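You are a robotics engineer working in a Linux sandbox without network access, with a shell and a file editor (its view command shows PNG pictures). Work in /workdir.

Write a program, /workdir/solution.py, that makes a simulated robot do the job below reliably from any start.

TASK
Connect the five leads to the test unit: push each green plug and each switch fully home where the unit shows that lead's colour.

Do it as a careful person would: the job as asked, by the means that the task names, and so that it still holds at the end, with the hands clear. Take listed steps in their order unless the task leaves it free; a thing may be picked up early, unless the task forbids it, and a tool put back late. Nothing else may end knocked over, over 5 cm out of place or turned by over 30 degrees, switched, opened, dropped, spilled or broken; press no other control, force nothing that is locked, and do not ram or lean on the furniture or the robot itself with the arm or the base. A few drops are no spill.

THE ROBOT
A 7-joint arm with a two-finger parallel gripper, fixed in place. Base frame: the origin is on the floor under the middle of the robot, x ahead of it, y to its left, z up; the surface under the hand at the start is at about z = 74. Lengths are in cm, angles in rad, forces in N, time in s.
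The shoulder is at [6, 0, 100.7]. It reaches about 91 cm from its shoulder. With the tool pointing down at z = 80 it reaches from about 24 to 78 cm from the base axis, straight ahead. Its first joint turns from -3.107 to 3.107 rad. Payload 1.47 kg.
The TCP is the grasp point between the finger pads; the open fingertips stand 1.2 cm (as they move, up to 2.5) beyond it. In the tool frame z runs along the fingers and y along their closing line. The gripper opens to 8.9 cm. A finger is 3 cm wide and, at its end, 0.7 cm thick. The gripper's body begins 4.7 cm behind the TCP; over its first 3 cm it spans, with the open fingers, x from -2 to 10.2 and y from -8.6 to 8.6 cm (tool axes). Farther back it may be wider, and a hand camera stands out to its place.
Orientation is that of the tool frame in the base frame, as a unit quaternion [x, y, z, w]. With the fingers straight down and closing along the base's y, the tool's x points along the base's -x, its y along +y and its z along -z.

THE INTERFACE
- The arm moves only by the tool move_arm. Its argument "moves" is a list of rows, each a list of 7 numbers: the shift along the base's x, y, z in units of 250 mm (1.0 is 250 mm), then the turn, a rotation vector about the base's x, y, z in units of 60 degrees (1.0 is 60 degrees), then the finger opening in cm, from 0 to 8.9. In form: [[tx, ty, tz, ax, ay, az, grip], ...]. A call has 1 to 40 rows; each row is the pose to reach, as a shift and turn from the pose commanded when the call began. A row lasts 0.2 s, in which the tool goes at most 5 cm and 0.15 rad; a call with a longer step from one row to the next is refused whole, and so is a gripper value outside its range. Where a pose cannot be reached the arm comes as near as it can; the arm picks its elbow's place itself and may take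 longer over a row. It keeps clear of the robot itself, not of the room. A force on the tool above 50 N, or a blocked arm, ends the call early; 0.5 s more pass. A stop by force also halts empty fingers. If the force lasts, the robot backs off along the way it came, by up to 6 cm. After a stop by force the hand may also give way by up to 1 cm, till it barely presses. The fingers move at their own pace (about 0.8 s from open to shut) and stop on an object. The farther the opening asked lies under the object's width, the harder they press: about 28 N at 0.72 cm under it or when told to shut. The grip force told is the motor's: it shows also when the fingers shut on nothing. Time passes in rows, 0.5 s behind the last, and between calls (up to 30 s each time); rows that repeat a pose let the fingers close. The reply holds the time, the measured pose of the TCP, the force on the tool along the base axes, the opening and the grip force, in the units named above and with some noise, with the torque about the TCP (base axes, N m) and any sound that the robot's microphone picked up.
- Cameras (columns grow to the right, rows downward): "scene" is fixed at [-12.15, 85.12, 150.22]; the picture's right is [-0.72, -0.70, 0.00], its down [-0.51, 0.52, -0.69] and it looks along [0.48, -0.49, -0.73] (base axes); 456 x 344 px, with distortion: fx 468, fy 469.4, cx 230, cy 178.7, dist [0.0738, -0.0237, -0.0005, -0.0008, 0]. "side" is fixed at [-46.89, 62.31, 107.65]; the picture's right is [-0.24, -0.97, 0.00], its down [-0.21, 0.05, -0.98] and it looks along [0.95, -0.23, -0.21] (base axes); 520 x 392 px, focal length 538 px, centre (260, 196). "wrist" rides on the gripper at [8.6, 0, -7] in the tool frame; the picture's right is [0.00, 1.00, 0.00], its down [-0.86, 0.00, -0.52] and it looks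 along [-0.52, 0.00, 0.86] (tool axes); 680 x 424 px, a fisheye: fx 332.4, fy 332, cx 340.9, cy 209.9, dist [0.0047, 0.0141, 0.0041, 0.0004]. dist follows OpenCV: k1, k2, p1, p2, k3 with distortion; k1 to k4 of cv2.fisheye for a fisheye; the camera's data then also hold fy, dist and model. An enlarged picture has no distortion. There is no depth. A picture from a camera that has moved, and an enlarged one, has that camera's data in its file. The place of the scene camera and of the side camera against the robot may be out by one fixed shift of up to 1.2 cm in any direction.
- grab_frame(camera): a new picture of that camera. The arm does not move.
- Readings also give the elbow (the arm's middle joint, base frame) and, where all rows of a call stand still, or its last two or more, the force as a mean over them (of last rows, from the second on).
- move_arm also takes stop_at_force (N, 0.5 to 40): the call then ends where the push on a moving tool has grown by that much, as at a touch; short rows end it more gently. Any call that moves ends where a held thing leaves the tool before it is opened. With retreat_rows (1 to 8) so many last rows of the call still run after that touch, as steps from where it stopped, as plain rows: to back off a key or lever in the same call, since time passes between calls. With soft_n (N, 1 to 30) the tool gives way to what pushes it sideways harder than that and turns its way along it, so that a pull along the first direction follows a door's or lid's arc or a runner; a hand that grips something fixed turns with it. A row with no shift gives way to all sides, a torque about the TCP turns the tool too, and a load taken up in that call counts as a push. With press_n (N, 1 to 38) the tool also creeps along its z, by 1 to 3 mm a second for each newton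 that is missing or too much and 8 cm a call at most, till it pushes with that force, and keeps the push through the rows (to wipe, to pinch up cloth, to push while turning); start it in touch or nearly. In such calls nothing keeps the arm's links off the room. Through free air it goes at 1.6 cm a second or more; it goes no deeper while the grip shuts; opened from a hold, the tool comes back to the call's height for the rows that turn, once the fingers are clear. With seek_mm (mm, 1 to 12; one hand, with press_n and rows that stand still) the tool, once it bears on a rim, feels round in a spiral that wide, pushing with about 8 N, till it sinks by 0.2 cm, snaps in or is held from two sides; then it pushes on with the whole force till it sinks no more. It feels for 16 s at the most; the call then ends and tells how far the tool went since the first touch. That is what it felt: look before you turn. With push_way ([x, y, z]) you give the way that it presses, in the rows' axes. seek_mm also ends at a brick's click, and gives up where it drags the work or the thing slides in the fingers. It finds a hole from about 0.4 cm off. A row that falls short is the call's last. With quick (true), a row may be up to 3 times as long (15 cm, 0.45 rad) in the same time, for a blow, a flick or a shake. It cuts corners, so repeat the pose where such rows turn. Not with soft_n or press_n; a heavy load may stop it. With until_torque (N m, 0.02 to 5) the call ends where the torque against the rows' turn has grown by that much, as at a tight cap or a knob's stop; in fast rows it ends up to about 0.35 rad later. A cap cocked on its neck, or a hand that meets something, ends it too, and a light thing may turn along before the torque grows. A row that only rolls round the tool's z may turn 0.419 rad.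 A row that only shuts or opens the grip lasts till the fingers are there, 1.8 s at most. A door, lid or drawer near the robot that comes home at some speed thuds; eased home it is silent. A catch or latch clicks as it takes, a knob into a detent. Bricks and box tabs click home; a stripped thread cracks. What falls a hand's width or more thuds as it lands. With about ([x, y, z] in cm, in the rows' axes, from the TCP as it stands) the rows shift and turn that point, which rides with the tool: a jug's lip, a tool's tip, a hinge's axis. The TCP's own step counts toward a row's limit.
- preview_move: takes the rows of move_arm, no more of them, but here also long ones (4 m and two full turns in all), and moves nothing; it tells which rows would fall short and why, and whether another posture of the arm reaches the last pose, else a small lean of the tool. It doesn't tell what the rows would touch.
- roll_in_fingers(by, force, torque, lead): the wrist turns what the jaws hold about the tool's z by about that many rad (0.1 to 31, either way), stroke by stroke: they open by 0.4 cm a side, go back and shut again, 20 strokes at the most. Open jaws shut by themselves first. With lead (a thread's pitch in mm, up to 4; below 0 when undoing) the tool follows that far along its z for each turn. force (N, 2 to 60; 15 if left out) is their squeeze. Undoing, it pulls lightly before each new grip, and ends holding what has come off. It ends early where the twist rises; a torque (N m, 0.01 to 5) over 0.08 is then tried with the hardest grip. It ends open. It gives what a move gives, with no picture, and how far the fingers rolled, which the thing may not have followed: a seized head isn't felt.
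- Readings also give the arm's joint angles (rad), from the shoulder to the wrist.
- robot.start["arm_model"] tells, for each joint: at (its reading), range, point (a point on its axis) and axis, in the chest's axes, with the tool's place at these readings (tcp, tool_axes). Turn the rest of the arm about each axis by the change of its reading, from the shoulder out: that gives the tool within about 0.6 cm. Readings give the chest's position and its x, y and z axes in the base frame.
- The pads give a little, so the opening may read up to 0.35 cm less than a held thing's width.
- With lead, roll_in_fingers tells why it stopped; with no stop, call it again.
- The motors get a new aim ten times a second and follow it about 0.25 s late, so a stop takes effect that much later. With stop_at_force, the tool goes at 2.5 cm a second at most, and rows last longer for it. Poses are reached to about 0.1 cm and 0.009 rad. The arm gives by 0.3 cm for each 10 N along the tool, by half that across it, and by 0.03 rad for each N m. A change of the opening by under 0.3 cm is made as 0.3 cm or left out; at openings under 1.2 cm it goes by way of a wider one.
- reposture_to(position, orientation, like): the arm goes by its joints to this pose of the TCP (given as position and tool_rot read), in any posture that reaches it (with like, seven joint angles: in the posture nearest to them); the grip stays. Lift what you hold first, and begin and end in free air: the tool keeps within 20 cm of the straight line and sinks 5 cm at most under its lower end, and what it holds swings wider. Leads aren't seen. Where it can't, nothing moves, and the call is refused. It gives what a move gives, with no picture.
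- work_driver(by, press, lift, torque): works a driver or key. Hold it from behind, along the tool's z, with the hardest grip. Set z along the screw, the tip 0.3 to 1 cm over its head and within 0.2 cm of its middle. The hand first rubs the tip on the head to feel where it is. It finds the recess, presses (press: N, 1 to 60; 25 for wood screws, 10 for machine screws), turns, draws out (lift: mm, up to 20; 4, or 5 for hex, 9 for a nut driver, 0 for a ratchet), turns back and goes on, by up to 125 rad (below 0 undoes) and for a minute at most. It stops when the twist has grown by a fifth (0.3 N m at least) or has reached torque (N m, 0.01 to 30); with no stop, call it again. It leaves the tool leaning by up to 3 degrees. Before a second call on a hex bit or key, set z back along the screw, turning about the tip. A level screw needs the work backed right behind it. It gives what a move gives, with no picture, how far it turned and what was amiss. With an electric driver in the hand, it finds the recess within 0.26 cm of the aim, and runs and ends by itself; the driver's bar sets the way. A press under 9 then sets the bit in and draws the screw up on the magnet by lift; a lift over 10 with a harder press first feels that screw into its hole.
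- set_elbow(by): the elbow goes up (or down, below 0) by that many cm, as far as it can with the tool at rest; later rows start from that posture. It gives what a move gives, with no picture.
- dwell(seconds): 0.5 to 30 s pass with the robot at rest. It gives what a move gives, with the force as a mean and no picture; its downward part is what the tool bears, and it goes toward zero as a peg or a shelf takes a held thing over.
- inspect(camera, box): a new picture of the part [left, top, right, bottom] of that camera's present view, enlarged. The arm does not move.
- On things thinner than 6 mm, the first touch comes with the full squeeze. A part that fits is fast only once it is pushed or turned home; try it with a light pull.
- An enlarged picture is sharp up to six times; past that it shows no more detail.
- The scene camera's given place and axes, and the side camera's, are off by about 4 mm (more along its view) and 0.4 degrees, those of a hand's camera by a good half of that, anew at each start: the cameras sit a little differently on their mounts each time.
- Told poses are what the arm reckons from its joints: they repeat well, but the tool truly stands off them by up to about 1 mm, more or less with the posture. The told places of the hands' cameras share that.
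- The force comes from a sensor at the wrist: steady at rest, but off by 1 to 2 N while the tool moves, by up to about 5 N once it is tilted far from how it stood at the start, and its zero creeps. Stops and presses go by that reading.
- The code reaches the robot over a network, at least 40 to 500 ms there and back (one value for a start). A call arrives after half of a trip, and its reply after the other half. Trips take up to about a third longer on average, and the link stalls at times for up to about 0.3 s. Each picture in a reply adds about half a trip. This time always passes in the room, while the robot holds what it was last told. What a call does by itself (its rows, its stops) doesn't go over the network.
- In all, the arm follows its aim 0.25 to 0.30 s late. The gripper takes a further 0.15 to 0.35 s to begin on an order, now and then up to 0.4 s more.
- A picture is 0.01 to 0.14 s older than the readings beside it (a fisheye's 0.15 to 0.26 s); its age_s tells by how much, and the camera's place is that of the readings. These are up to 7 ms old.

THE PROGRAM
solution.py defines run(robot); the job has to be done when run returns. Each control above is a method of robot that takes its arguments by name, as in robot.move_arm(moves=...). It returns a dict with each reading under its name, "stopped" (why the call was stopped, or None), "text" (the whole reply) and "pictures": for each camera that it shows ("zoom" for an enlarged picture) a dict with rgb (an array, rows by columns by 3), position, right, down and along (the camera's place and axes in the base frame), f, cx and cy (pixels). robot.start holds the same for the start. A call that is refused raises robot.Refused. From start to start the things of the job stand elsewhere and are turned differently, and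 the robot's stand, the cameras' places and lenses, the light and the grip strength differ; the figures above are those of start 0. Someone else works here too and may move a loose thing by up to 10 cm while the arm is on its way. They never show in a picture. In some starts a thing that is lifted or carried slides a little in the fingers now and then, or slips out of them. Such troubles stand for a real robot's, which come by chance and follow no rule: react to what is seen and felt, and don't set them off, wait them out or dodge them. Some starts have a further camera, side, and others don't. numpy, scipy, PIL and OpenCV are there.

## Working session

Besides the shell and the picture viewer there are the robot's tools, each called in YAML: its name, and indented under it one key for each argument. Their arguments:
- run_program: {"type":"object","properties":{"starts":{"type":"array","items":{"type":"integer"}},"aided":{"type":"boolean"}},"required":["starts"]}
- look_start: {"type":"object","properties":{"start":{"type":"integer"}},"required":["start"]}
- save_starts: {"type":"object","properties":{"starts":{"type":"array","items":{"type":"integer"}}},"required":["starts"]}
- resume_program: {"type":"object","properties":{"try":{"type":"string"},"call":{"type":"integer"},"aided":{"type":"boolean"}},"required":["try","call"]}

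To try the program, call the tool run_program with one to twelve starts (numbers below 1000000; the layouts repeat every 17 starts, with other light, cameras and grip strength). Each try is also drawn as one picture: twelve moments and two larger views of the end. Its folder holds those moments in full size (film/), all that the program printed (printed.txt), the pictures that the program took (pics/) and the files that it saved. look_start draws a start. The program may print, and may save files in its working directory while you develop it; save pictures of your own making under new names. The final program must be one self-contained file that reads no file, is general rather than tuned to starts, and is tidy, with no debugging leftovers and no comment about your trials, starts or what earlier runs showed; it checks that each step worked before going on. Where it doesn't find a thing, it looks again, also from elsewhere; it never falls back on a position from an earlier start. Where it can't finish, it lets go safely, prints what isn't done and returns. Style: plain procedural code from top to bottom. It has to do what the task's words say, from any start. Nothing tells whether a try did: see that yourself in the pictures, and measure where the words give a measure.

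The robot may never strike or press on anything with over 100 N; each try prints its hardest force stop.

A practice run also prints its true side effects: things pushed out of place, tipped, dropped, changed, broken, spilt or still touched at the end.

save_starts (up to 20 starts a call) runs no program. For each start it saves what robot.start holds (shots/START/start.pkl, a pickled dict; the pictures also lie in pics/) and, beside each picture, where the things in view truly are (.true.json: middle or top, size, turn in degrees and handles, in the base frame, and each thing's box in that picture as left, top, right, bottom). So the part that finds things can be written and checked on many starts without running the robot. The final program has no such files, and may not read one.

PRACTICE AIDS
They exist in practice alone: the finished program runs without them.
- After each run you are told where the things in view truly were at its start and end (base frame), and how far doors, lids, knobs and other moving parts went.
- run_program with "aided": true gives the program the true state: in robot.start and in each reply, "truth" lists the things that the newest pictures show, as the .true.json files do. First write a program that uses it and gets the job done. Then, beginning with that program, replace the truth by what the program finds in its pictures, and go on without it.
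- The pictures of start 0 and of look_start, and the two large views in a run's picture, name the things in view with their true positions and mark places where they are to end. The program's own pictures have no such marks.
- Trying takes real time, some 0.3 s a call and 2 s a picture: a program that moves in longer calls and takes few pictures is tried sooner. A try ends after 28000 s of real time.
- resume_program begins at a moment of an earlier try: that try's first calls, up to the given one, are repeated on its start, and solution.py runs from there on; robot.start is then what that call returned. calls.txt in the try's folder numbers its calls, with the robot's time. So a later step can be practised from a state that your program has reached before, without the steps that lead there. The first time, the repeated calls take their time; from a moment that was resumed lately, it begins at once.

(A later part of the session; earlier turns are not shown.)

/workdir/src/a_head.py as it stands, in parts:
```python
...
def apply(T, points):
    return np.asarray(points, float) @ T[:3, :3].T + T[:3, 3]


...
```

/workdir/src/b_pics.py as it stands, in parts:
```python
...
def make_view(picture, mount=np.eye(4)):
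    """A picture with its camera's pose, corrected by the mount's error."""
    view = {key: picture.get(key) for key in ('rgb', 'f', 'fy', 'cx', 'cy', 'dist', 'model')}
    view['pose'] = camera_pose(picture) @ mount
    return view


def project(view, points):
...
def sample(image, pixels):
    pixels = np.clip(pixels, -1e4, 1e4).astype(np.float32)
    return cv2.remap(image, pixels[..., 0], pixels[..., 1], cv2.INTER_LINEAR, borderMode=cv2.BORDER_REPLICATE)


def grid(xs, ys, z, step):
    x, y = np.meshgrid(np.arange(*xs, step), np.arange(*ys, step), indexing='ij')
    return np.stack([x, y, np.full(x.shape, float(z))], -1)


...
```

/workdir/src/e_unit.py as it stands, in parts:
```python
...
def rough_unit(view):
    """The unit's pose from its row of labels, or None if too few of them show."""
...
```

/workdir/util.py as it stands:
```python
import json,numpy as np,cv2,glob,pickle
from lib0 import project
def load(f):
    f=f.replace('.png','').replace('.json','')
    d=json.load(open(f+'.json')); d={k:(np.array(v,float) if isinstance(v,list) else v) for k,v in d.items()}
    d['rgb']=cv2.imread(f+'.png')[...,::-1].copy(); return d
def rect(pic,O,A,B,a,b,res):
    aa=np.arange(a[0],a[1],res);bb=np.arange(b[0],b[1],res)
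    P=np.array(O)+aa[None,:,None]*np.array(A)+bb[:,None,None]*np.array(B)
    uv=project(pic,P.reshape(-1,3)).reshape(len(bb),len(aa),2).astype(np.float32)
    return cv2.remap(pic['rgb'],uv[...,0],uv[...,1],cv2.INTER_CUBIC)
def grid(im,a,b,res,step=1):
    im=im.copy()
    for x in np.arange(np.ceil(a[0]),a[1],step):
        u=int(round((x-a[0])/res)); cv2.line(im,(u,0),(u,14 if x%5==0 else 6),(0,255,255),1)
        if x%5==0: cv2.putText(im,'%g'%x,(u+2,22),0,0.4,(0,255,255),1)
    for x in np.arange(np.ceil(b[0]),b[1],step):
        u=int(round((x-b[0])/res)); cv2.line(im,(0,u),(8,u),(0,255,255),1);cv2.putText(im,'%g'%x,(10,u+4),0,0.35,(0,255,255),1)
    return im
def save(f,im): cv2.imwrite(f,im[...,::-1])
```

```bash
cd /workdir; cat src/i_act.py src/x_dev.py; cat dev.py t_r.py
```

```text
# Taking, moving and pushing home

def heard(job, sound):
    return any(sound in line for line in job['reading']['text'].splitlines() if line.startswith('heard'))


def hand_at(job, hold, height):
    """The tool's pose with the middle of its fingertips at a height above a pose in the unit's frame."""
    place = job['unit'] @ hold
    return hand((*place[:2, 3], job['table'] + height), angles(place)[0], 0.06) @ pose((0, -job['centre'], -FINGER_REACH))


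def let_go(job):
    set_opening(job, WORK_OPENING)
    rise(job)


def take(job, hold):
    """Brings the fingers down on both sides of a hold and shuts them. Returns False if they got nothing."""
    on_cable = hold['opening'] == CABLE_OPENING
    job['opening'] = hold['opening']
    move(job, hand_at(job, hold['pose'], 8))
    if not move(job, hand_at(job, hold['pose'], 2.4), 0.5, stop_at_force=5):
        return False
    move_exactly(job, hand_at(job, hold['pose'], 2.4))
    move(job, hand_at(job, hold['pose'], 0.17), 0.3, stop_at_force=4)
    say(job, 'down')  # dev
    if distance_to(job, hand_at(job, hold['pose'], 0.17)) > 0.5:
        return False
    if on_cable and job['reading']['stopped'] is None:
        move(job, hand_at(job, hold['pose'], -0.25), 0.06, stop_at_force=2.5)
        say(job, 'touch')  # dev
    set_opening(job, 0.0)
    say(job, 'grip')  # dev
    return job['reading']['gripper_width'] > 0.04


def lay_down(job, hold):
    """Lowers what the fingers hold onto the table at a pose in the unit's frame and lets go."""
    move(job, hand_at(job, hold, 0.22), 0.4, stop_at_force=4)
    say(job, 'laid')  # dev
    let_go(job)


def draw_clear(job, end, hold, paths):
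    """Draws a connector by its tail or its cable out of what crowds it."""
    goal = choose_resting_place(job, end, hold, paths)
    dev_hold(job, end, hold, goal)  # dev
    if not take(job, hold):
        let_go(job)
        return
    first = hold['pose'] @ pose((-2, 0, 0))
    if move(job, hand_at(job, first, 1.0), 0.5, hold=0, stop_at_force=6):
        move(job, hand_at(job, goal, 1.8), 0.5, stop_at_force=6)
    say(job, 'drawn')  # dev
    tips = inverse(job['unit']) @ here(job) @ pose((0, job['centre'], FINGER_REACH)) @ hand((0, 0, 0))
    lay_down(job, tips)


def measure_held(job, end, held):
    """Where the connector sits in the fingers, as its pose in the tool's frame, or None if it isn't seen there."""
    guess = here(job) @ held
    view = look(job, apply(guess, (-1.5, 0, 0)), 2.6)
    parts = connector_model(*end, sleeve=None)
    place, share = guess, 0.0
    for pitch in (0, 0.2, -0.2):
        start = shift_onto_edges(view, parts, guess @ pose((-3, 0, 0), pitch=pitch) @ pose((3, 0, 0)), 1.0)
        found = fit(view, parts, start, (0.3, 0.2, 0.2, 0.1, 0.1, 0.03), (0.3, 0.2, 0.15, 0.1, 0.06, 0.05), pivot=(-3, 0, 0))
        if found[1] > share + 0.03:
            place, share = found
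    debug('    held', share, apply(inverse(guess), place[:3, 3]), np.degrees(angles(inverse(guess) @ place)))
    return inverse(here(job)) @ place if share > 0.6 else None


def push_home(job, end, mouth, held):
    """Pushes the held connector in by small steps, giving way sideways. Returns True once it has snapped in."""
    axes = mouth[:3, :3]
    rest = np.array(job['reading']['wrist_force'])
    line = here(job)[:3, 3]
    snapped = False
    log = []  # dev
    for _ in range(24):
        force = axes.T @ (job['reading']['wrist_force'] - rest)
        depth = apply(inverse(mouth), (here(job) @ held)[:3, 3])[0]
        log.append('(%.2f|%.0f %.0f %.0f%s)' % (depth, *force, ' S' if heard(job, 'snap') else ''))  # dev
        blocked = force[0] < -30 and depth < 0.1
        if snapped or blocked or force[0] < -42 or depth > KINDS[end[0]]['depth'] + 0.6:
            break
        snapped = heard(job, 'snap')
        aside = axes.T @ (here(job)[:3, 3] - line)
        give = np.clip(aside + force / 50, -0.2, 0.2) - aside
        move(job, pose(axes @ (0.22, give[1], give[2])) @ here(job))
    snapped |= heard(job, 'snap')
    debug('    push', *log)
    for _ in range(3):
        force = job['reading']['wrist_force'] - rest
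        if np.linalg.norm(force) < 2:
            break
        move(job, pose(force / 26) @ here(job))
    return snapped


def connect(job, end, place, hold):
    """Takes a connector by its grip, carries it to its socket and pushes it home. Returns True if it snapped in."""
    size = KINDS[end[0]]
    dev_hold(job, end, hold, None)  # dev
    if not take(job, hold) or abs(job['reading']['gripper_width'] - size['width']) > 0.1:
        let_go(job)
        return False
    held = inverse(here(job)) @ job['unit'] @ place
    mouth = job['unit'] @ pose((0, job['sockets'][end], 0))
    behind = pose((min(hold['pose'][0, 3], -13), job['sockets'][end], 0))
    height = CARRY_HEIGHT
    if job['snags'][end]:
        behind, height = pose((-6, job['sockets'][end], 0)), CARRY_HEIGHT + 3
    carried = (move(job, hand_at(job, hold['pose'], height), 0.5, hold=0, stop_at_force=6)
               and move(job, hand_at(job, behind, height), 0.5, hold=0, stop_at_force=6))
    say(job, 'carried')  # dev
    if not carried:
        if job['reading']['gripper_width'] > 0.04:
            job['snags'][end] += 1
            move(job, hand_at(job, hold['pose'], height), 2)
            lay_down(job, hold['pose'])
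        return False
    for lower in (0, 0.15, -0.15, 0.3):
        move(job, mouth @ pose((-2, 0, 3)) @ inverse(held), 1.5)
        held = measure_held(job, end, held)
        if held is None:
            break
        job['centre'] = grip_point(end, held)[1]
        mouth = socket_seen(job, look(job), end)
        job['table'] = mouth[2, 3] - SOCKET_HEIGHT
        move(job, mouth @ pose((-1.0, 0, -lower)) @ inverse(held), 1.5)
        move_exactly(job, mouth @ pose((-0.35, 0, -lower)) @ inverse(held))
        if push_home(job, end, mouth, held):
            let_go(job)
            return True
        move(job, mouth @ pose((-1.5, 0, 0)) @ inverse(held), 0.5)
    behind = pose((-22, job['sockets'][end], 0))
    move(job, hand_at(job, behind, CARRY_HEIGHT), 0.5, stop_at_force=6)
    lay_down(job, behind)
    return False


def work_on(job, end, paths):
    """One step for a loose connector: connects it if the fingers have room at its grip, else draws it clear."""
    seen = examine(job, end)
    if seen is None:
        job['false leads'][end] = job['false leads'].get(end, np.False_) | around_point(grip_point(end, job['loose'][end]), 3)
        return
    job['false leads'] = {}
    place, chart, eye = seen
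    job['loose'][end] = place
    holds = list_holds(job, end, place, chart, eye)
    if job['snags'][end] > 1:
        job['snags'][end] = 0
        draw_clear(job, end, min(holds, key=lambda hold: hold['cost'] - 0.03 * hold['behind']), paths)
    elif paths or holds[0]['clutter'] > 0.06:
        draw_clear(job, end, min(holds, key=lambda hold: hold['cost']), paths)
    elif connect(job, end, place, holds[0]):
        job['snapped'].add(end)


def run(robot):
    start = robot.start
    wrist = start['pictures']['wrist'] if 'wrist' in start['pictures'] else robot.grab_frame(camera='wrist')['pictures']['wrist']
    job = {'robot': robot, 'reading': start, 'opening': FULL_OPENING, 'table': SURFACE, 'lens': make_view(wrist),
           'camera': inverse(tool_pose(start)) @ camera_pose(wrist), 'mount': np.eye(4), 'centre': 0.0,
           'snapped': set(), 'false leads': {}, 'tries': collections.Counter(), 'shifts': collections.Counter(),
           'snags': collections.Counter()}
    dev_begin(job)  # dev
    if not survey_unit(job):
        print('Nothing is connected: the test unit could not be made out.')
        return
    for _ in range(32):
        survey_table(job, SURVEY_SPOTS)
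        ends = [end for end in job['loose'] if job['tries'][end] < 7]
        if not ends:
            break
        end, paths = choose_step(job, ends)
        job['shifts' if paths else 'tries'][end] += 1
        work_on(job, end, paths)
    dev_end(job)  # dev
    print('not home:', [name_of(end) for end in job['sockets'] if end not in job['depths']])
import pickle
np.set_printoptions(precision=2, suppress=True, linewidth=200)
PAL = np.array([(255,0,0),(255,130,0),(255,255,0),(0,80,255),(255,255,255),(0,255,0),(0,0,0),(110,110,110),(60,40,60),(255,0,255)], np.uint8)
DEV = {'n': 0, 'out': [], 'names': {}}
def debug(*a):
    print(*[round(float(v), 2) if isinstance(v, float) else v for v in a])

def tag(end): return end[1][0].upper() + end[0][0]

def say(job, what):
    r = job['reading']
    extra = [l for l in r['text'].split('\n') if l.startswith(('heard', 'the tool went'))]
    debug('   ', what, r['time_s'], apply(inverse(job['unit']), r['position']), 'F', r['wrist_force'], 'w', r['gripper_width'], (r['stopped'] or '')[15:55], *extra)

def slim(v): return dict({k: x for k, x in v.items() if k not in ('features', 'rgb')}, file=DEV['names'][id(v['rgb'])])

def dev_begin(job):
    robot = job['robot']
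    class Spy:
        Refused = robot.Refused; start = robot.start
        def __getattr__(self, name):
            def call(**k):
                r = getattr(robot, name)(**k); DEV['calls'] = DEV.get('calls', 0) + 1
                for cam, p in r.get('pictures', {}).items(): DEV['names'][id(p['rgb'])] = '%03d_%s' % (DEV['calls'], cam)
                for l in r.get('text', '').split('\n'):
                    if (l.startswith('heard') and 'snap' not in l) or 'left the tool' in l: print('    !!', DEV['calls'], l[:90])
                return r
            return call
    job['robot'] = Spy()

def dev_survey(job, views, scores):
    dev_end(job)
    DEV['n'] += 1
    DEV['out'].append(('survey', DEV['n'], [slim(v) for v in views], dict(job['loose']), dict(job['depths'])))
    print('#%d call %d t %.0f' % (DEV['n'], DEV.get('calls', 0), job['reading']['time_s']), 'in:', ' '.join('%s %.2f' % (tag(e), d) for e, d in job['depths'].items()), '| lost:', [tag(e) for e in job['sockets'] if e not in job['depths'] and e not in job['loose']])
    print('    seat', ' | '.join(job['dev']))
    print('    loose', ' '.join('%s(%.0f %.0f %.0f° %.2f)' % (tag(e), *grip_point(e, P)[:2], math.degrees(angles(P)[0]), scores[e]) for e, P in job['loose'].items()))

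def dev_close(job, end, view, close, place, score, share):
    DEV['out'].append(('close', DEV['n'], end, slim(view), slim(close), place))
    debug('  ', tag(end), 'score', score, 'share', share, grip_point(end, place), np.degrees(angles(place)))

def dev_hold(job, end, hold, goal):
    DEV['out'].append(('hold', DEV['n'], end, hold, goal, [np.packbits(m) for m in job['dev'][:2]], job['dev'][2]))
    debug('   ', 'CONNECT' if goal is None else 'DRAW', 'call', DEV.get('calls', 0), 'behind', hold['behind'], 'clutter', hold['clutter'], *(() if goal is None else ('to', goal[:2, 3], math.degrees(angles(goal)[0]))))

def dev_end(job):
    keep = {k: job[k] for k in ('unit', 'sockets', 'camera', 'mount', 'yaw', 'table', 'labels', 'centre') if k in job}
    pickle.dump((keep, DEV['out']), open('out.pkl', 'wb'))


import pickle,sys,time,glob,os
from util import load,save
import numpy as np
for f in os.environ.get('PARTS','a_head b_pics c_model d_arm e_unit f_chart g_find h_plan i_act x_dev').split(): exec(open(f'/workdir/src/{f}.py').read())
np.set_printoptions(precision=3,suppress=True,linewidth=200)
def debug(*a): print(*a)
def overlay(v,parts,place,ground='table',im=None,col=(255,0,255),scale=1):
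    im=v['rgb'].copy() if im is None else im
    P,_,_=visible_edges(parts,apply(inverse(place),v['pose'][:3,3]),ground,0.05)
    for u,w in project(v,apply(place,P)): cv2.circle(im,(int(((u+.5)*scale-.5)*8),int(((w+.5)*scale-.5)*8)),7,col,-1,cv2.LINE_AA,3)
    return im
def start_job(run):
    import json
    n=int(run.split('start')[-1].strip('/'))
    v=make_view(load(run+'/pics/000_wrist'))
    return v

PAL=np.array([(255,0,0),(255,130,0),(255,255,0),(0,80,255),(255,255,255),(0,255,0),(0,0,0),(110,110,110),(60,40,60),(255,0,255)],np.uint8)
def chart_img(c): return np.ascontiguousarray(PAL[c][::-1,::-1])
def cpx(p):
    c=cells(p); return np.stack([CHART_SHAPE[1]-1-c[...,0],CHART_SHAPE[0]-1-c[...,1]],-1)
def fake_job(run):
    import json
    unit,sockets,out=pickle.load(open(run+'/out.pkl','rb'))
    s=pickle.load(open('shots/%d/start.pkl'%(int(run.split('start')[-1])%17),'rb'))
    job={'unit':unit,'sockets':sockets,'camera':inverse(tool_pose(s))@camera_pose(s['pictures']['wrist']),'mount':np.eye(4),'yaw':angles(unit)[0],'table':unit[2,3]-4}
    return job,out
def true_pose(t, kind, yaw0):
    yaw = math.radians(t['yaw'] + 90)
    if math.cos(yaw - yaw0) < 0: yaw += math.pi
    return pose(t['centre'], yaw) @ pose((3.05 if kind == 'plug' else 2.0, 0, 0))
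def load_run(run):
    job,out=pickle.load(open(run+'/out.pkl','rb'))
    def fill(v):
        if 'rgb' not in v: v['rgb']=np.ascontiguousarray(cv2.imread(f"{run}/pics/{v['file']}.png")[...,::-1])
    for o in out:
        if o[0]=='survey': [fill(v) for v in o[2]]
        if o[0]=='close': fill(o[3]); fill(o[4])
    job.update({k:collections.Counter() for k in ('tries','shifts','snags')}); job['false leads']={}
    return job,out
exec(open('dev.py').read())
def mosaic_img(unit,views,z=-3.5,step=0.1,xs=(-38,3),ys=(-38,38)):
    G=grid(xs,ys,z,step)[::-1,::-1]; P=apply(unit,G)
    best=np.full(G.shape[:2],1e9); im=np.zeros(G.shape[:2]+(3,),np.uint8)
    for v in views:
        px=project(v,P); d=np.linalg.norm(P-v['pose'][:3,3],axis=-1); d[~in_picture(v,px)]=1e9
        m=d<best; im[m]=sample(v['rgb'],px)[m]; best[m]=d[m]
    return im
run=sys.argv[1]; sel=[int(a) for a in sys.argv[2:]]
job,out=load_run(run)
N=len(sel) or max(o[1] for o in out); cols=4 if N>9 else 3 if N>4 else 2; step=76/(1800/cols)
px=lambda p:np.round(np.stack([(38-p[...,1])/step,(3-p[...,0])/step],-1)).astype(np.int32)
ims=[]
for o in out:
    if sel and o[1] not in sel: continue
    if o[0]=='survey':
        im=mosaic_img(job['unit'],o[2],step=step); ims.append(im); cv2.putText(im,str(o[1]),(4,im.shape[0]-6),0,0.6,(255,255,0),2)
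    if o[0]=='hold':
        _,n,end,hold,goal,_,cable=o
        for P,c in ((hold['pose'],(255,0,255)),(goal,(0,255,255))):
            if P is not None:
                w=hold['opening']/2+0.7; cv2.polylines(im,[px(apply(P,[(-1.5,-w,0),(1.5,-w,0),(2.2,0,0),(1.5,w,0),(-1.5,w,0)]))],True,c,1,cv2.LINE_AA)
while len(ims)%cols: ims.append(ims[0]*0)
cv2.imwrite('tmp/a.png',np.vstack([np.hstack(ims[i:i+cols]) for i in range(0,len(ims),cols)])[...,::-1])
```

```bash
cd /workdir; for s in 17 22 23; do echo == $s; grep -E '^#|CONNECT|DRAW|!!|not home' runs/014_start$s/printed.txt | cut -c1-170 | awk '/^#/{printf "\n%s %s %s %s %s", $1,$2,$3,$4,$5; next} {printf " |%s", $0}'; echo; done
```

```text
== 17

#1 call 12 t 17 |    DRAW call 15 behind 21.1 clutter 0.0 to [-31.05 -13.21] 77.13
#2 call 34 t 58 |    DRAW call 37 behind 3.25 clutter 0.0 to [-25.98 -13.84] 11.6
#3 call 55 t 97 |    DRAW call 58 behind 3.6 clutter 0.0 to [-21.13 -21.52] 0.57
#4 call 76 t 136 |    DRAW call 79 behind 17.6 clutter 0.0 to [-31.32  -9.24] 61.58
#5 call 96 t 173 |    DRAW call 99 behind 15.1 clutter 0.0 to [-29.26 -11.15] 93.96
#6 call 119 t 215 |    DRAW call 122 behind 3.25 clutter 0.0 to [-24.3  -16.37] -10.04
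#7 call 138 t 251 |    CONNECT call 141 behind 3.25 clutter 0.0
#8 call 175 t 309 |    CONNECT call 178 behind 3.6 clutter 0.0
#9 call 213 t 364 |    DRAW call 216 behind 3.25 clutter 0.0 to [-19.11  21.83] -6.71
#10 call 234 t 402 |    DRAW call 237 behind 3.6 clutter 0.0 to [-11.92  27.64] -18.46
#11 call 255 t 438 |    DRAW call 258 behind 3.25 clutter 0.0 to [-19.5   22.23] -49.96
#12 call 276 t 474 |    CONNECT call 279 behind 3.25 clutter 0.0
#13 call 312 t 532 |    CONNECT call 315 behind 3.6 clutter 0.0
#14 call 351 t 589 |    DRAW call 354 behind 14.6 clutter 0.0 to [-23.9  -5.7] -20.72
#15 call 371 t 623 |    DRAW call 374 behind 13.6 clutter 0.0 to [-29.78   4.59] -49.86
#16 call 393 t 664 |    CONNECT call 396 behind 3.6 clutter 0.0
#17 call 431 t 724 |    CONNECT call 434 behind 3.25 clutter 0.0
#18 call 468 t 779 |    CONNECT call 471 behind 3.25 clutter 0.0
#19 call 509 t 848 |    CONNECT call 512 behind 3.6 clutter 0.0
#20 call 547 t 905 |    CONNECT call 550 behind 3.6 clutter 0.0
#21 call 587 t 972 |    CONNECT call 590 behind 3.25 clutter 0.0
#22 call 625 t 1026 |not home: []
== 22

#1 call 12 t 18 |    DRAW call 15 behind 3.6 clutter 0.0 to [-26.95   0.98] 1.81
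#2 call 31 t 56 |    DRAW call 34 behind 3.25 clutter 0.0 to [-21.25  20.95] -19.27
#3 call 52 t 92 |    DRAW call 55 behind 3.6 clutter 0.0 to [-17.15  24.86] -19.43
#4 call 73 t 127 |    DRAW call 76 behind 3.6 clutter 0.0 to [-15.42  -9.48] 4.77
#5 call 93 t 160 |    DRAW call 96 behind 3.25 clutter 0.0 to [-23.8   -5.88] 12.49
#6 call 114 t 194 |    DRAW call 117 behind 3.25 clutter 0.0 to [-21.88  19.98] -41.37
#7 call 133 t 226 |    CONNECT call 136 behind 3.25 clutter 0.0
#8 call 171 t 281 |    CONNECT call 174 behind 3.6 clutter 0.05
#9 call 209 t 334 |    DRAW call 212 behind 3.6 clutter 0.0 to [-26.79   0.28] 28.03
#10 call 228 t 366 |    CONNECT call 231 behind 3.6 clutter 0.0
#11 call 265 t 424 |    CONNECT call 268 behind 3.25 clutter 0.0
#12 call 300 t 472 |    CONNECT call 303 behind 3.6 clutter 0.0
#13 call 339 t 536 |    CONNECT call 342 behind 3.25 clutter 0.0
#14 call 378 t 588 |    CONNECT call 381 behind 3.25 clutter 0.0
#15 call 416 t 646 |    CONNECT call 419 behind 3.6 clutter 0.0
#16 call 453 t 698 |    CONNECT call 456 behind 3.25 clutter 0.0
#17 call 492 t 763 |    CONNECT call 495 behind 3.6 clutter 0.0
#18 call 531 t 818 |not home: []
== 23

#1 call 12 t 19 |    DRAW call 15 behind 3.6 clutter 0.0 to [-28.51  10.27] -20.62
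#2 call 32 t 59 |    DRAW call 35 behind 3.25 clutter 0.0 to [-19.37  22.52] -19.28
#3 call 53 t 98 |    DRAW call 56 behind 3.25 clutter 0.0 to [-25.76   0.59] -5.1
#4 call 72 t 135 |    DRAW call 75 behind 3.6 clutter 0.0 to [-16.21  -9.11] 17.23
#5 call 93 t 172 |    DRAW call 96 behind 3.25 clutter 0.0 to [-27.14   1.78] 17.38
#6 call 114 t 209 |    CONNECT call 117 behind 3.25 clutter 0.0
#7 call 153 t 273 |    DRAW call 156 behind 3.6 clutter 0.06 to [-8.31 11.23] 29.11
#8 call 174 t 309 |    CONNECT call 177 behind 3.6 clutter 0.0
#9 call 209 t 366 |    DRAW call 212 behind 3.25 clutter 0.0 to [-24.54  -2.17] 45.14
#10 call 230 t 404 |    CONNECT call 233 behind 3.6 clutter 0.0
#11 call 268 t 470 |    CONNECT call 271 behind 3.25 clutter 0.0
#12 call 305 t 524 |    CONNECT call 308 behind 3.6 clutter 0.0
#13 call 342 t 592 |    CONNECT call 345 behind 3.25 clutter 0.0
#14 call 381 t 649 |    CONNECT call 384 behind 3.25 clutter 0.0
#15 call 421 t 716 |    DRAW call 424 behind 5.6 clutter 0.0 to [-26.25   3.52] 44.51
#16 call 442 t 753 |    CONNECT call 445 behind 3.6 clutter 0.0
#17 call 478 t 809 |    CONNECT call 481 behind 3.25 clutter 0.0
#18 call 517 t 880 |    CONNECT call 520 behind 3.6 clutter 0.0
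#19 call 556 t 941 |not home: []
```

```bash
cd /workdir; python3 t_r.py runs/014_start21 1 2 3 4 5 6 7 8 9 10 11 12 13 14 15 16; cp tmp/a.png tmp/b.png; grep -E '^#|CONNECT|DRAW|!!|not home|order' runs/014_start21/printed.txt | cut -c1-190 | head -70
```

```text
#1 call 11 t 15 in:  | lost: []
    order owrby 7.65 [('Bp', np.float64(14.0)), ('Bs', np.float64(13.0)), ('Ys', np.float64(3.0)), ('Yp', np.float64(11.0))]
    DRAW call 14 behind 3.6 clutter 0.0 to [-29.67  -6.83] -0.55
#2 call 32 t 54 in:  | lost: []
    order owrby 4.96 [('Ys', np.float64(3.0)), ('Bs', np.float64(5.0)), ('Yp', np.float64(11.0))]
    DRAW call 35 behind 3.6 clutter 0.0 to [-24.26 -17.71] -1.94
#3 call 52 t 90 in:  | lost: []
    order owrby 2.26 [('Bs', np.float64(4.0))]
    DRAW call 55 behind 3.25 clutter 0.0 to [-26.49 -13.01] 11.5
#4 call 71 t 123 in:  | lost: []
    order owrby 1.18 []
    CONNECT call 74 behind 3.25 clutter 0.0
#5 call 107 t 179 in: Os 0.78 | lost: []
    CONNECT call 110 behind 3.6 clutter 0.0
#6 call 146 t 233 in: Op 0.78 Os 0.79 | lost: []
    order wrby 1.18 [('Rs', np.float64(6.0))]
    DRAW call 149 behind 3.25 clutter 0.0 to [-26.46   3.56] 16.41
#7 call 167 t 270 in: Op 0.78 Os 0.83 | lost: []
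    order wrby 1.0 [('Rs', np.float64(1.0))]
    DRAW call 170 behind 3.25 clutter 0.0 to [-28.41   3.  ] 9.98
#8 call 186 t 302 in: Op 0.77 Os 0.79 | lost: []
    order wrby 0.0 []
    CONNECT call 189 behind 3.25 clutter 0.0
#9 call 224 t 364 in: Op 0.74 Ws 0.81 Os 0.79 | lost: []
    CONNECT call 227 behind 3.6 clutter 0.0
#10 call 259 t 414 in: Wp 0.77 Op 0.76 Ws 0.78 Os 0.79 | lost: []
    order rby 0.0 []
#11 call 267 t 426 in: Wp 0.76 Op 0.76 Ws 0.81 Os 0.80 | lost: []
    order rby 0.0 []
#12 call 275 t 436 in: Wp 0.78 Op 0.78 Ws 0.79 Os 0.79 | lost: ['Rp']
    DRAW call 278 behind 5.75 clutter 0.0 to [-26.75   0.74] -56.75
#13 call 295 t 472 in: Wp 0.77 Op 0.77 Ws 0.79 Os 0.79 | lost: []
    order rby 0.0 []
    DRAW call 298 behind 16.6 clutter 0.0 to [-26.96  22.95] -64.16
#14 call 319 t 518 in: Wp 0.75 Op 0.74 Ws 0.80 Os 0.79 | lost: []
    order rby 0.0 []
    DRAW call 322 behind 6.1 clutter 0.0 to [-26.36  11.37] -43.16
#15 call 340 t 552 in: Wp 0.73 Op 0.76 Ws 0.63 Os 0.79 | lost: []
    order rby 0.0 []
    DRAW call 343 behind 3.6 clutter 0.21 to [-22.08  -6.85] 53.89
#16 call 362 t 590 in: Wp 0.70 Op 0.74 Ws 0.59 Os 0.78 | lost: []
    order bry 0.0 []
    CONNECT call 365 behind 3.6 clutter 0.0
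#17 call 399 t 653 in: Bp 0.80 Wp 0.71 Op 0.75 Ws 0.63 Os 0.78 | lost: []
    CONNECT call 402 behind 3.25 clutter 0.0
#18 call 438 t 709 in: Bp 0.77 Wp 0.77 Op 0.81 Bs 0.80 Ws 0.64 Os 0.79 | lost: []
    order ry 0.0 []
    DRAW call 441 behind 7.6 clutter 0.39 to [ -9.64 -31.6 ] 100.49
#19 call 456 t 744 in: Bp 0.78 Wp 0.70 Op 0.74 Bs 0.80 Ws 0.59 Os 0.76 | lost: []
    order ry 0.0 []
    DRAW call 459 behind 12.6 clutter 0.22 to [-10.87  -3.98] -94.52
#20 call 479 t 788 in: Bp 0.80 Wp 0.69 Op 0.74 Bs 0.81 Ws 0.62 Os 0.80 | lost: []
#21 call 487 t 800 in: Bp 0.79 Wp 0.71 Op 0.76 Bs 0.80 Ws 0.61 Os 0.78 | lost: []
#22 call 496 t 817 in: Bp 0.77 Wp 0.70 Op 0.75 Bs 0.80 Ws 0.66 Os 0.83 | lost: ['Rs']
    order y 0.0 []
    CONNECT call 499 behind 3.6 clutter 0.0
#23 call 532 t 878 in: Bp 0.80 Yp 0.80 Wp 0.70 Op 0.75 Bs 0.81 Ws 0.65 Os 0.81 | lost: []
    DRAW call 535 behind 13.75 clutter 0.0 to [-29.72  11.34] -66.7
#24 call 552 t 916 in: Bp 0.76 Yp 0.75 Wp 0.70 Op 0.76 Bs 0.82 Ws 0.60 Os 0.78 | lost: []
    CONNECT call 555 behind 3.25 clutter 0.0
#25 call 590 t 974 in: Bp 0.78 Yp 0.76 Wp 0.69 Op 0.74 Bs 0.80 Ws 0.63 Ys 0.76 Os 0.77 | lost: []
    DRAW call 593 behind 17.75 clutter 0.25 to [-19.95   4.47] -43.05
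#26 call 612 t 1012 in: Bp 0.76 Yp 0.73 Wp 0.68 Op 0.75 Bs 0.82 Ws 0.63 Ys 0.78 Os 0.79 | lost: []
    DRAW call 615 behind 14.75 clutter 0.18 to [-28.88  24.37] -67.89
    !! 625 stopped in row 5: the held thing left the tool; the commanded pose is now the measured one
#27 call 635 t 1050 in: Bp 0.76 Yp 0.73 Wp 0.69 Op 0.76 Bs 0.83 Ws 0.59 Ys 0.75 Os 0.77 | lost: []
#28 call 643 t 1062 in: Bp 0.79 Yp 0.75 Wp 0.68 Op 0.75 Bs 0.83 Ws 0.63 Ys 0.79 Os 0.78 | lost: ['Rs']
not home: ["the red lead's plug", "the red lead's switch"][ WARN:0@0.248] global loadsave.cpp:275 findDecoder imread_('runs/014_start21/pics/007_wrist.png'): can't open/read file: check file path/integrity
Traceback (most recent call last):
  File "/workdir/t_r.py", line 10, in <module>
    job,out=load_run(run)
            ~~~~~~~~^^^^^
  File "<string>", line 37, in load_run
  File "<string>", line 35, in fill
TypeError: 'NoneType' object is not subscriptable
```

```bash
cd /workdir; ls runs/014_start21 runs/014_start21/pics | head -30; ls runs/014_start21/pics | wc -l; ls runs/013_start19/pics | wc -l; ls runs/014_start22/pics | wc -l; ls runs/014_start22/pics | head; head -20 runs/014_start21/calls.txt | cut -c1-150
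```

```text
runs/014_start21:
calls.txt
film
film.png
out.pkl
pics
printed.txt
solution.py

runs/014_start21/pics:
000_scene.json
000_scene.png
000_side.json
000_side.png
000_wrist.json
000_wrist.png
005_wrist.json
005_wrist.png
006_wrist.json
006_wrist.png
009_wrist.json
009_wrist.png
011_wrist.json
011_wrist.png
013_wrist.json
013_wrist.png
016_wrist.json
016_wrist.png
017_zoom.json
017_zoom.png
308
290
226
000_scene.json
000_scene.png
000_side.json
000_side.png
000_wrist.json
000_wrist.png
007_wrist.json
007_wrist.png
008_wrist.json
008_wrist.png
1 5.1 s move_arm
2 6.7 s move_arm
3 7.7 s move_arm
4 7.8 s grab_frame
5 8.0 s grab_frame
6 10.5 s move_arm
7 10.5 s grab_frame
8 13.0 s move_arm
9 13.0 s grab_frame
10 15.3 s move_arm
11 15.3 s grab_frame
12 19.7 s move_arm
13 19.8 s grab_frame
14 20.0 s inspect
15 22.3 s move_arm
16 25.5 s move_arm
17 26.5 s move_arm
18 27.5 s move_arm
19 28.5 s move_arm
20 30.9 s move_arm
```

```bash
cd /workdir; python3 - <<'E'
s=open('dev.py').read()
s=s.replace("""    def fill(v):
        if 'rgb' not in v: v['rgb']=np.ascontiguousarray(cv2.imread(f"{run}/pics/{v['file']}.png")[...,::-1])""",
"""    calls=[int(l.split()[0]) for l in open(run+'/calls.txt') if l.split()[-1] in('grab_frame','inspect')]
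    files=sorted([f for f in os.listdir(run+'/pics') if f.endswith('.png') and not f.startswith('000')],key=lambda f:int(f.split('_')[0]))
    assert len(calls)==len(files),(len(calls),len(files))
    fm=dict(zip(calls,files))
    def fill(v):
        if 'rgb' not in v: v['name']=fm[int(v['file'].split('_')[0])]; v['rgb']=np.ascontiguousarray(cv2.imread(f"{run}/pics/{v['name']}")[...,::-1])""")
open('dev.py','w').write(s)
E
python3 t_r.py runs/014_start21 1 2 3 4 5 6 7 8 9 10 11 12 13 14 15 16
```

```text
(no output)
```

View /workdir/tmp/a.png

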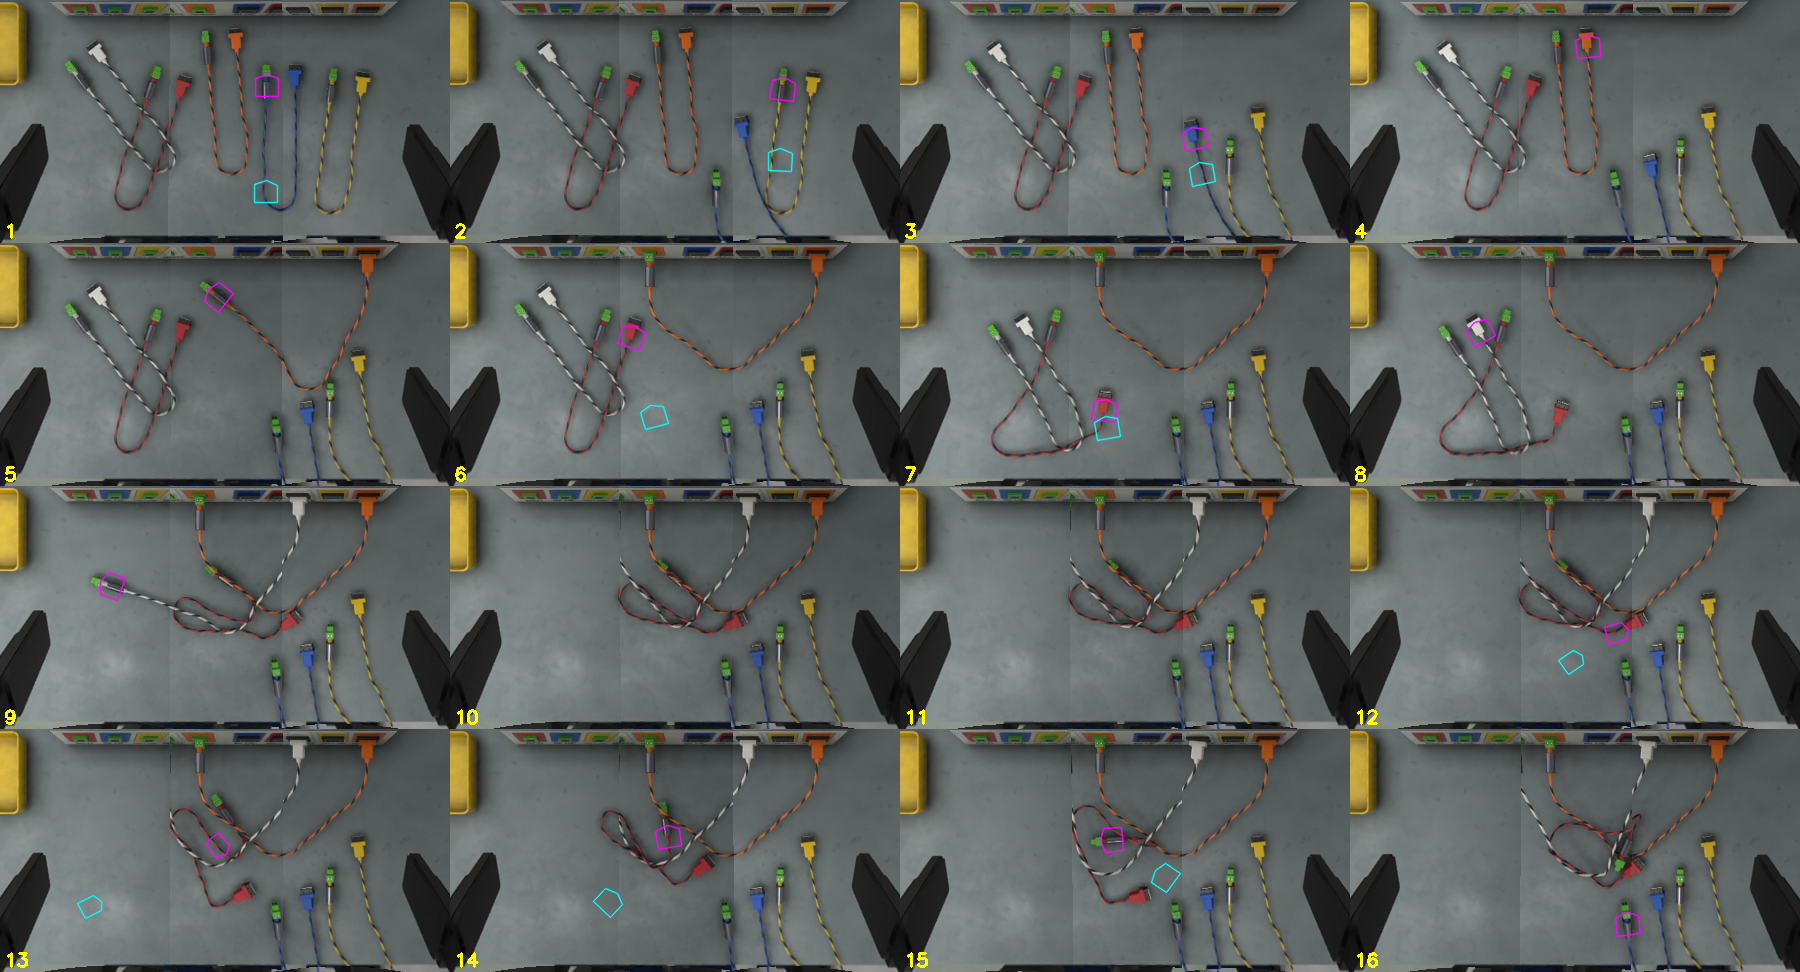

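```bash
cd /workdir; python3 t_r.py runs/014_start20; cp tmp/a.png tmp/b.png;  python3 t_r.py runs/014_start18 1 2 3 4 5 6 7 8 9 10 11 12 13 14 15 16 17 18 19 20; cp tmp/a.png tmp/c.png; ls shots
```

```text
0
1
10
11
12
13
14
15
16
2
3
4
5
6
7
8
9
```

View /workdir/tmp/b.png

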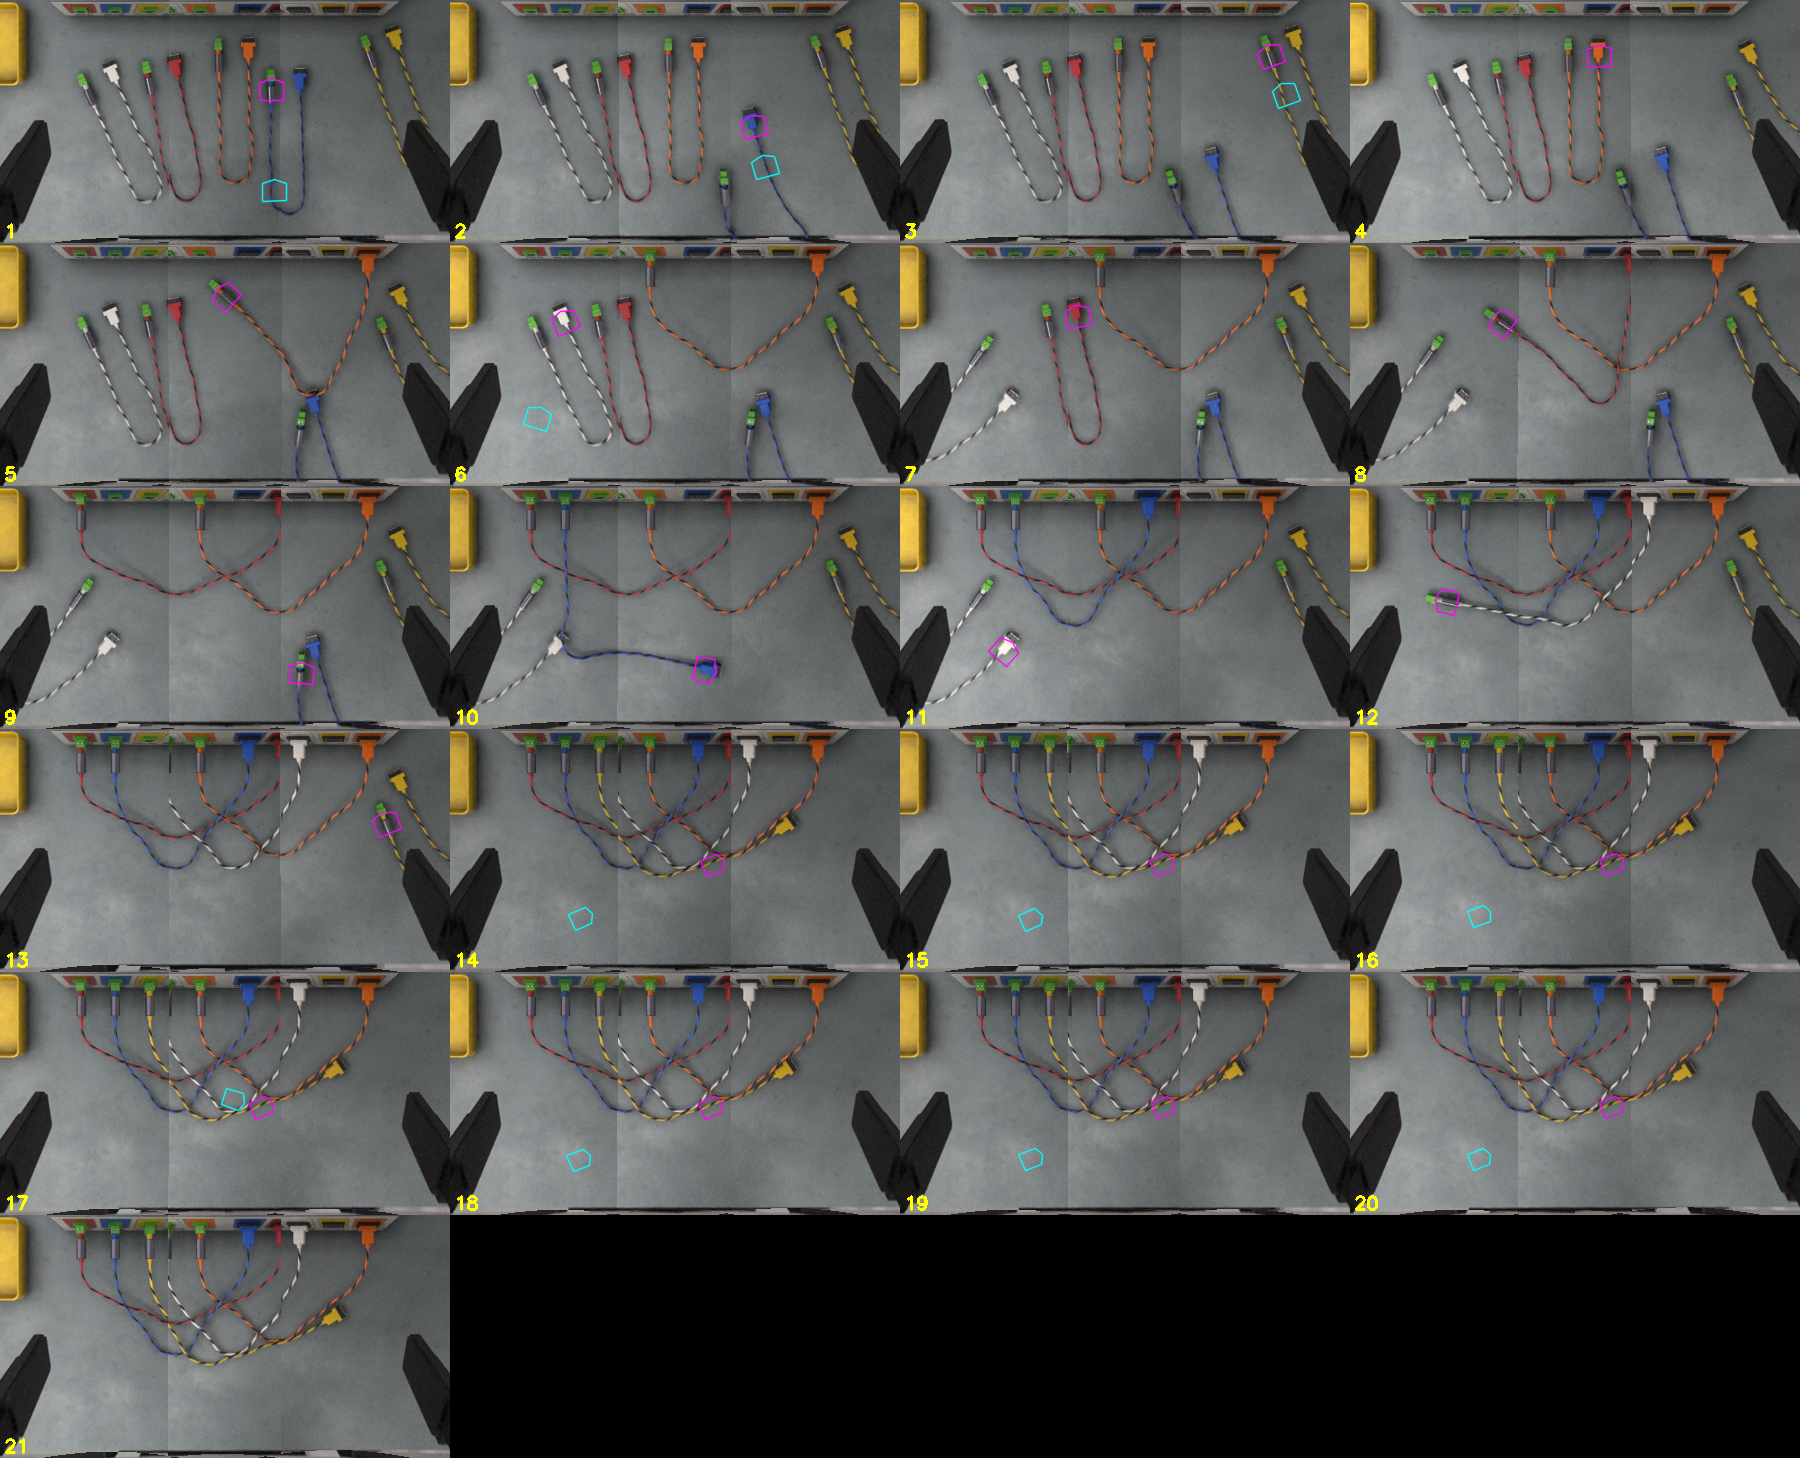

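View /workdir/tmp/c.png

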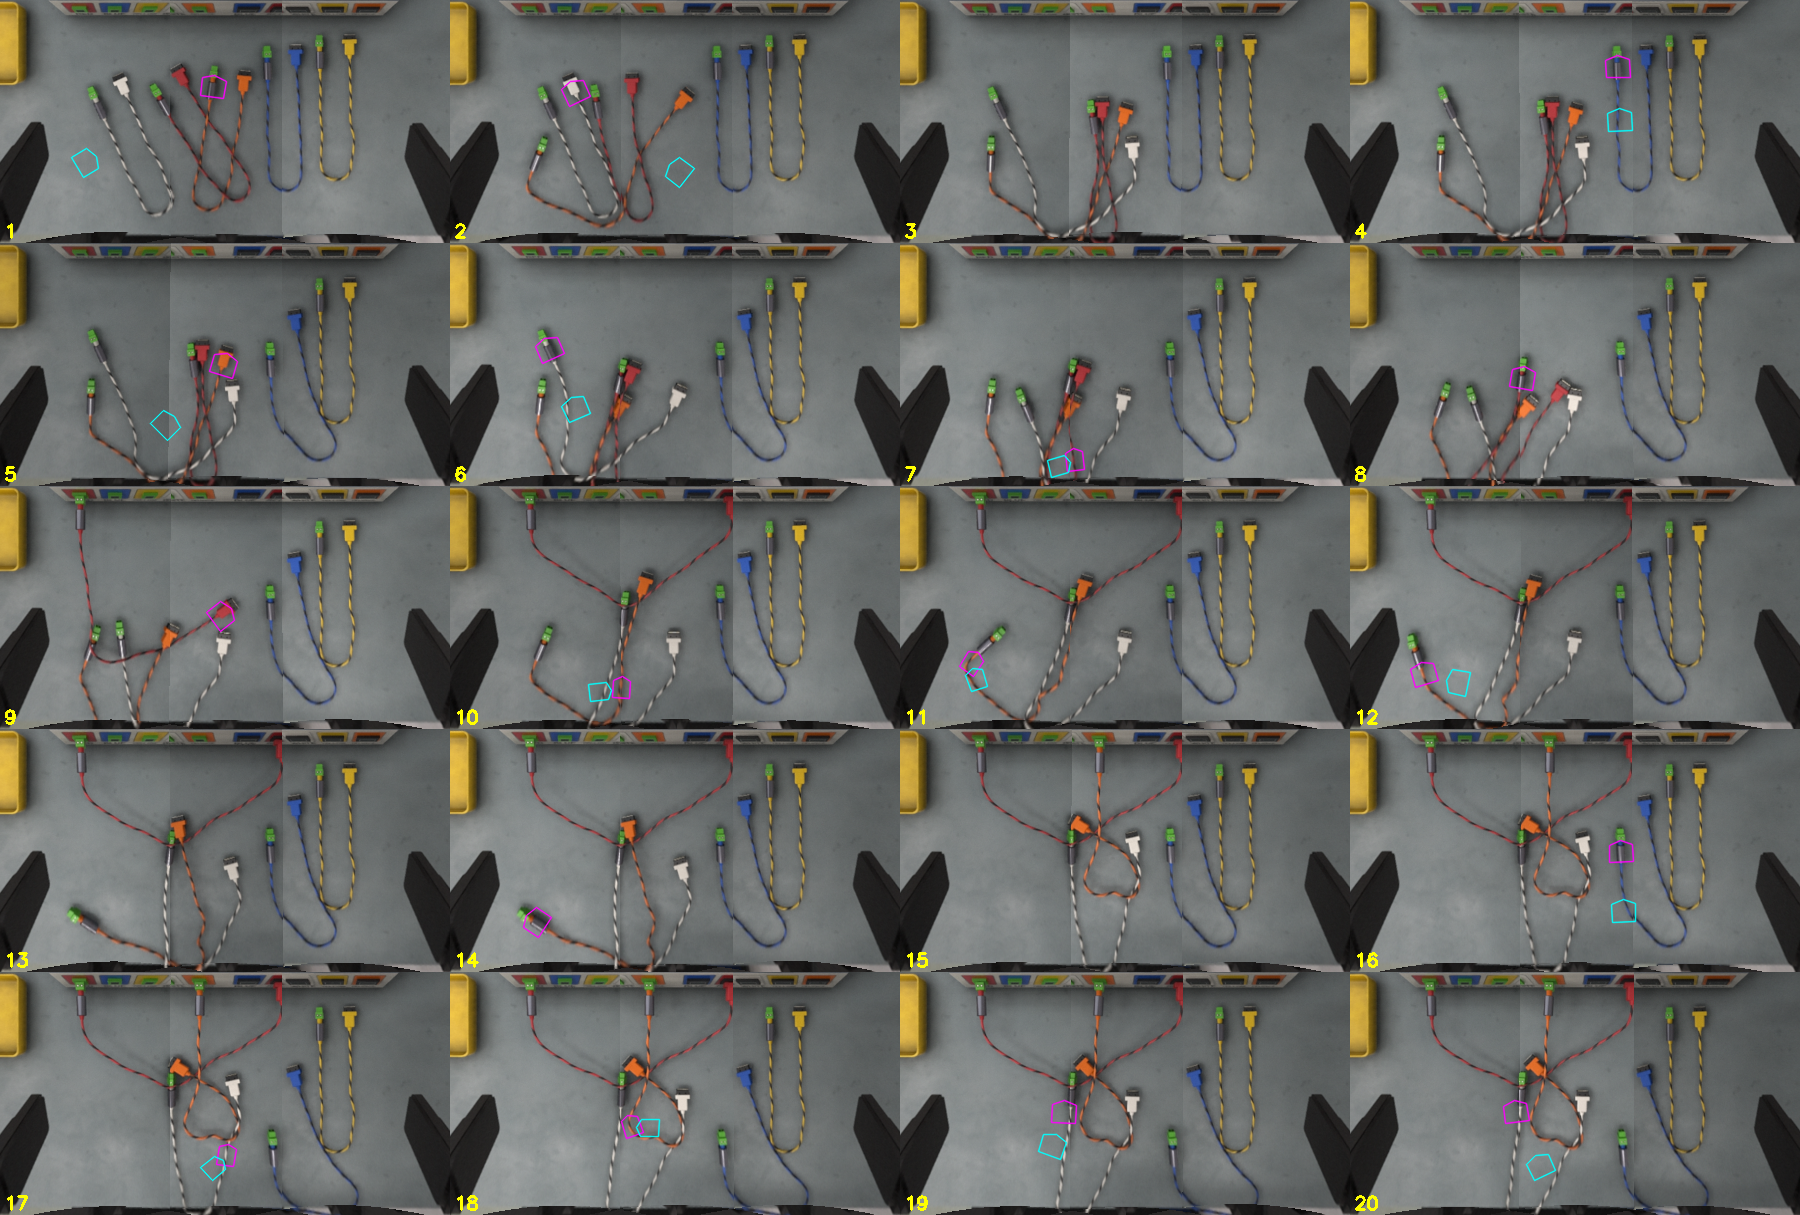

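```bash
cd /workdir; cat > t_all.py <<'E'
exec(open('dev.py').read())
ims=[]
for n in range(17):
    s=pickle.load(open('shots/%d/start.pkl'%n,'rb'))
    v=make_view(s['pictures']['scene']); u=rough_unit(v)
    G=grid((-38,3),(-38,38),-3.7,0.17)[::-1,::-1]
    im=sample(v['rgb'],project(v,apply(u,G))); cv2.putText(im,str(n),(4,im.shape[0]-6),0,0.6,(255,255,0),2)
    ims.append(im)
while len(ims)%4: ims.append(ims[0]*0)
cv2.imwrite('tmp/a.png',np.vstack([np.hstack(ims[i:i+4]) for i in range(0,len(ims),4)])[...,::-1])
E
python3 t_all.py
```

```text
(no output)
```

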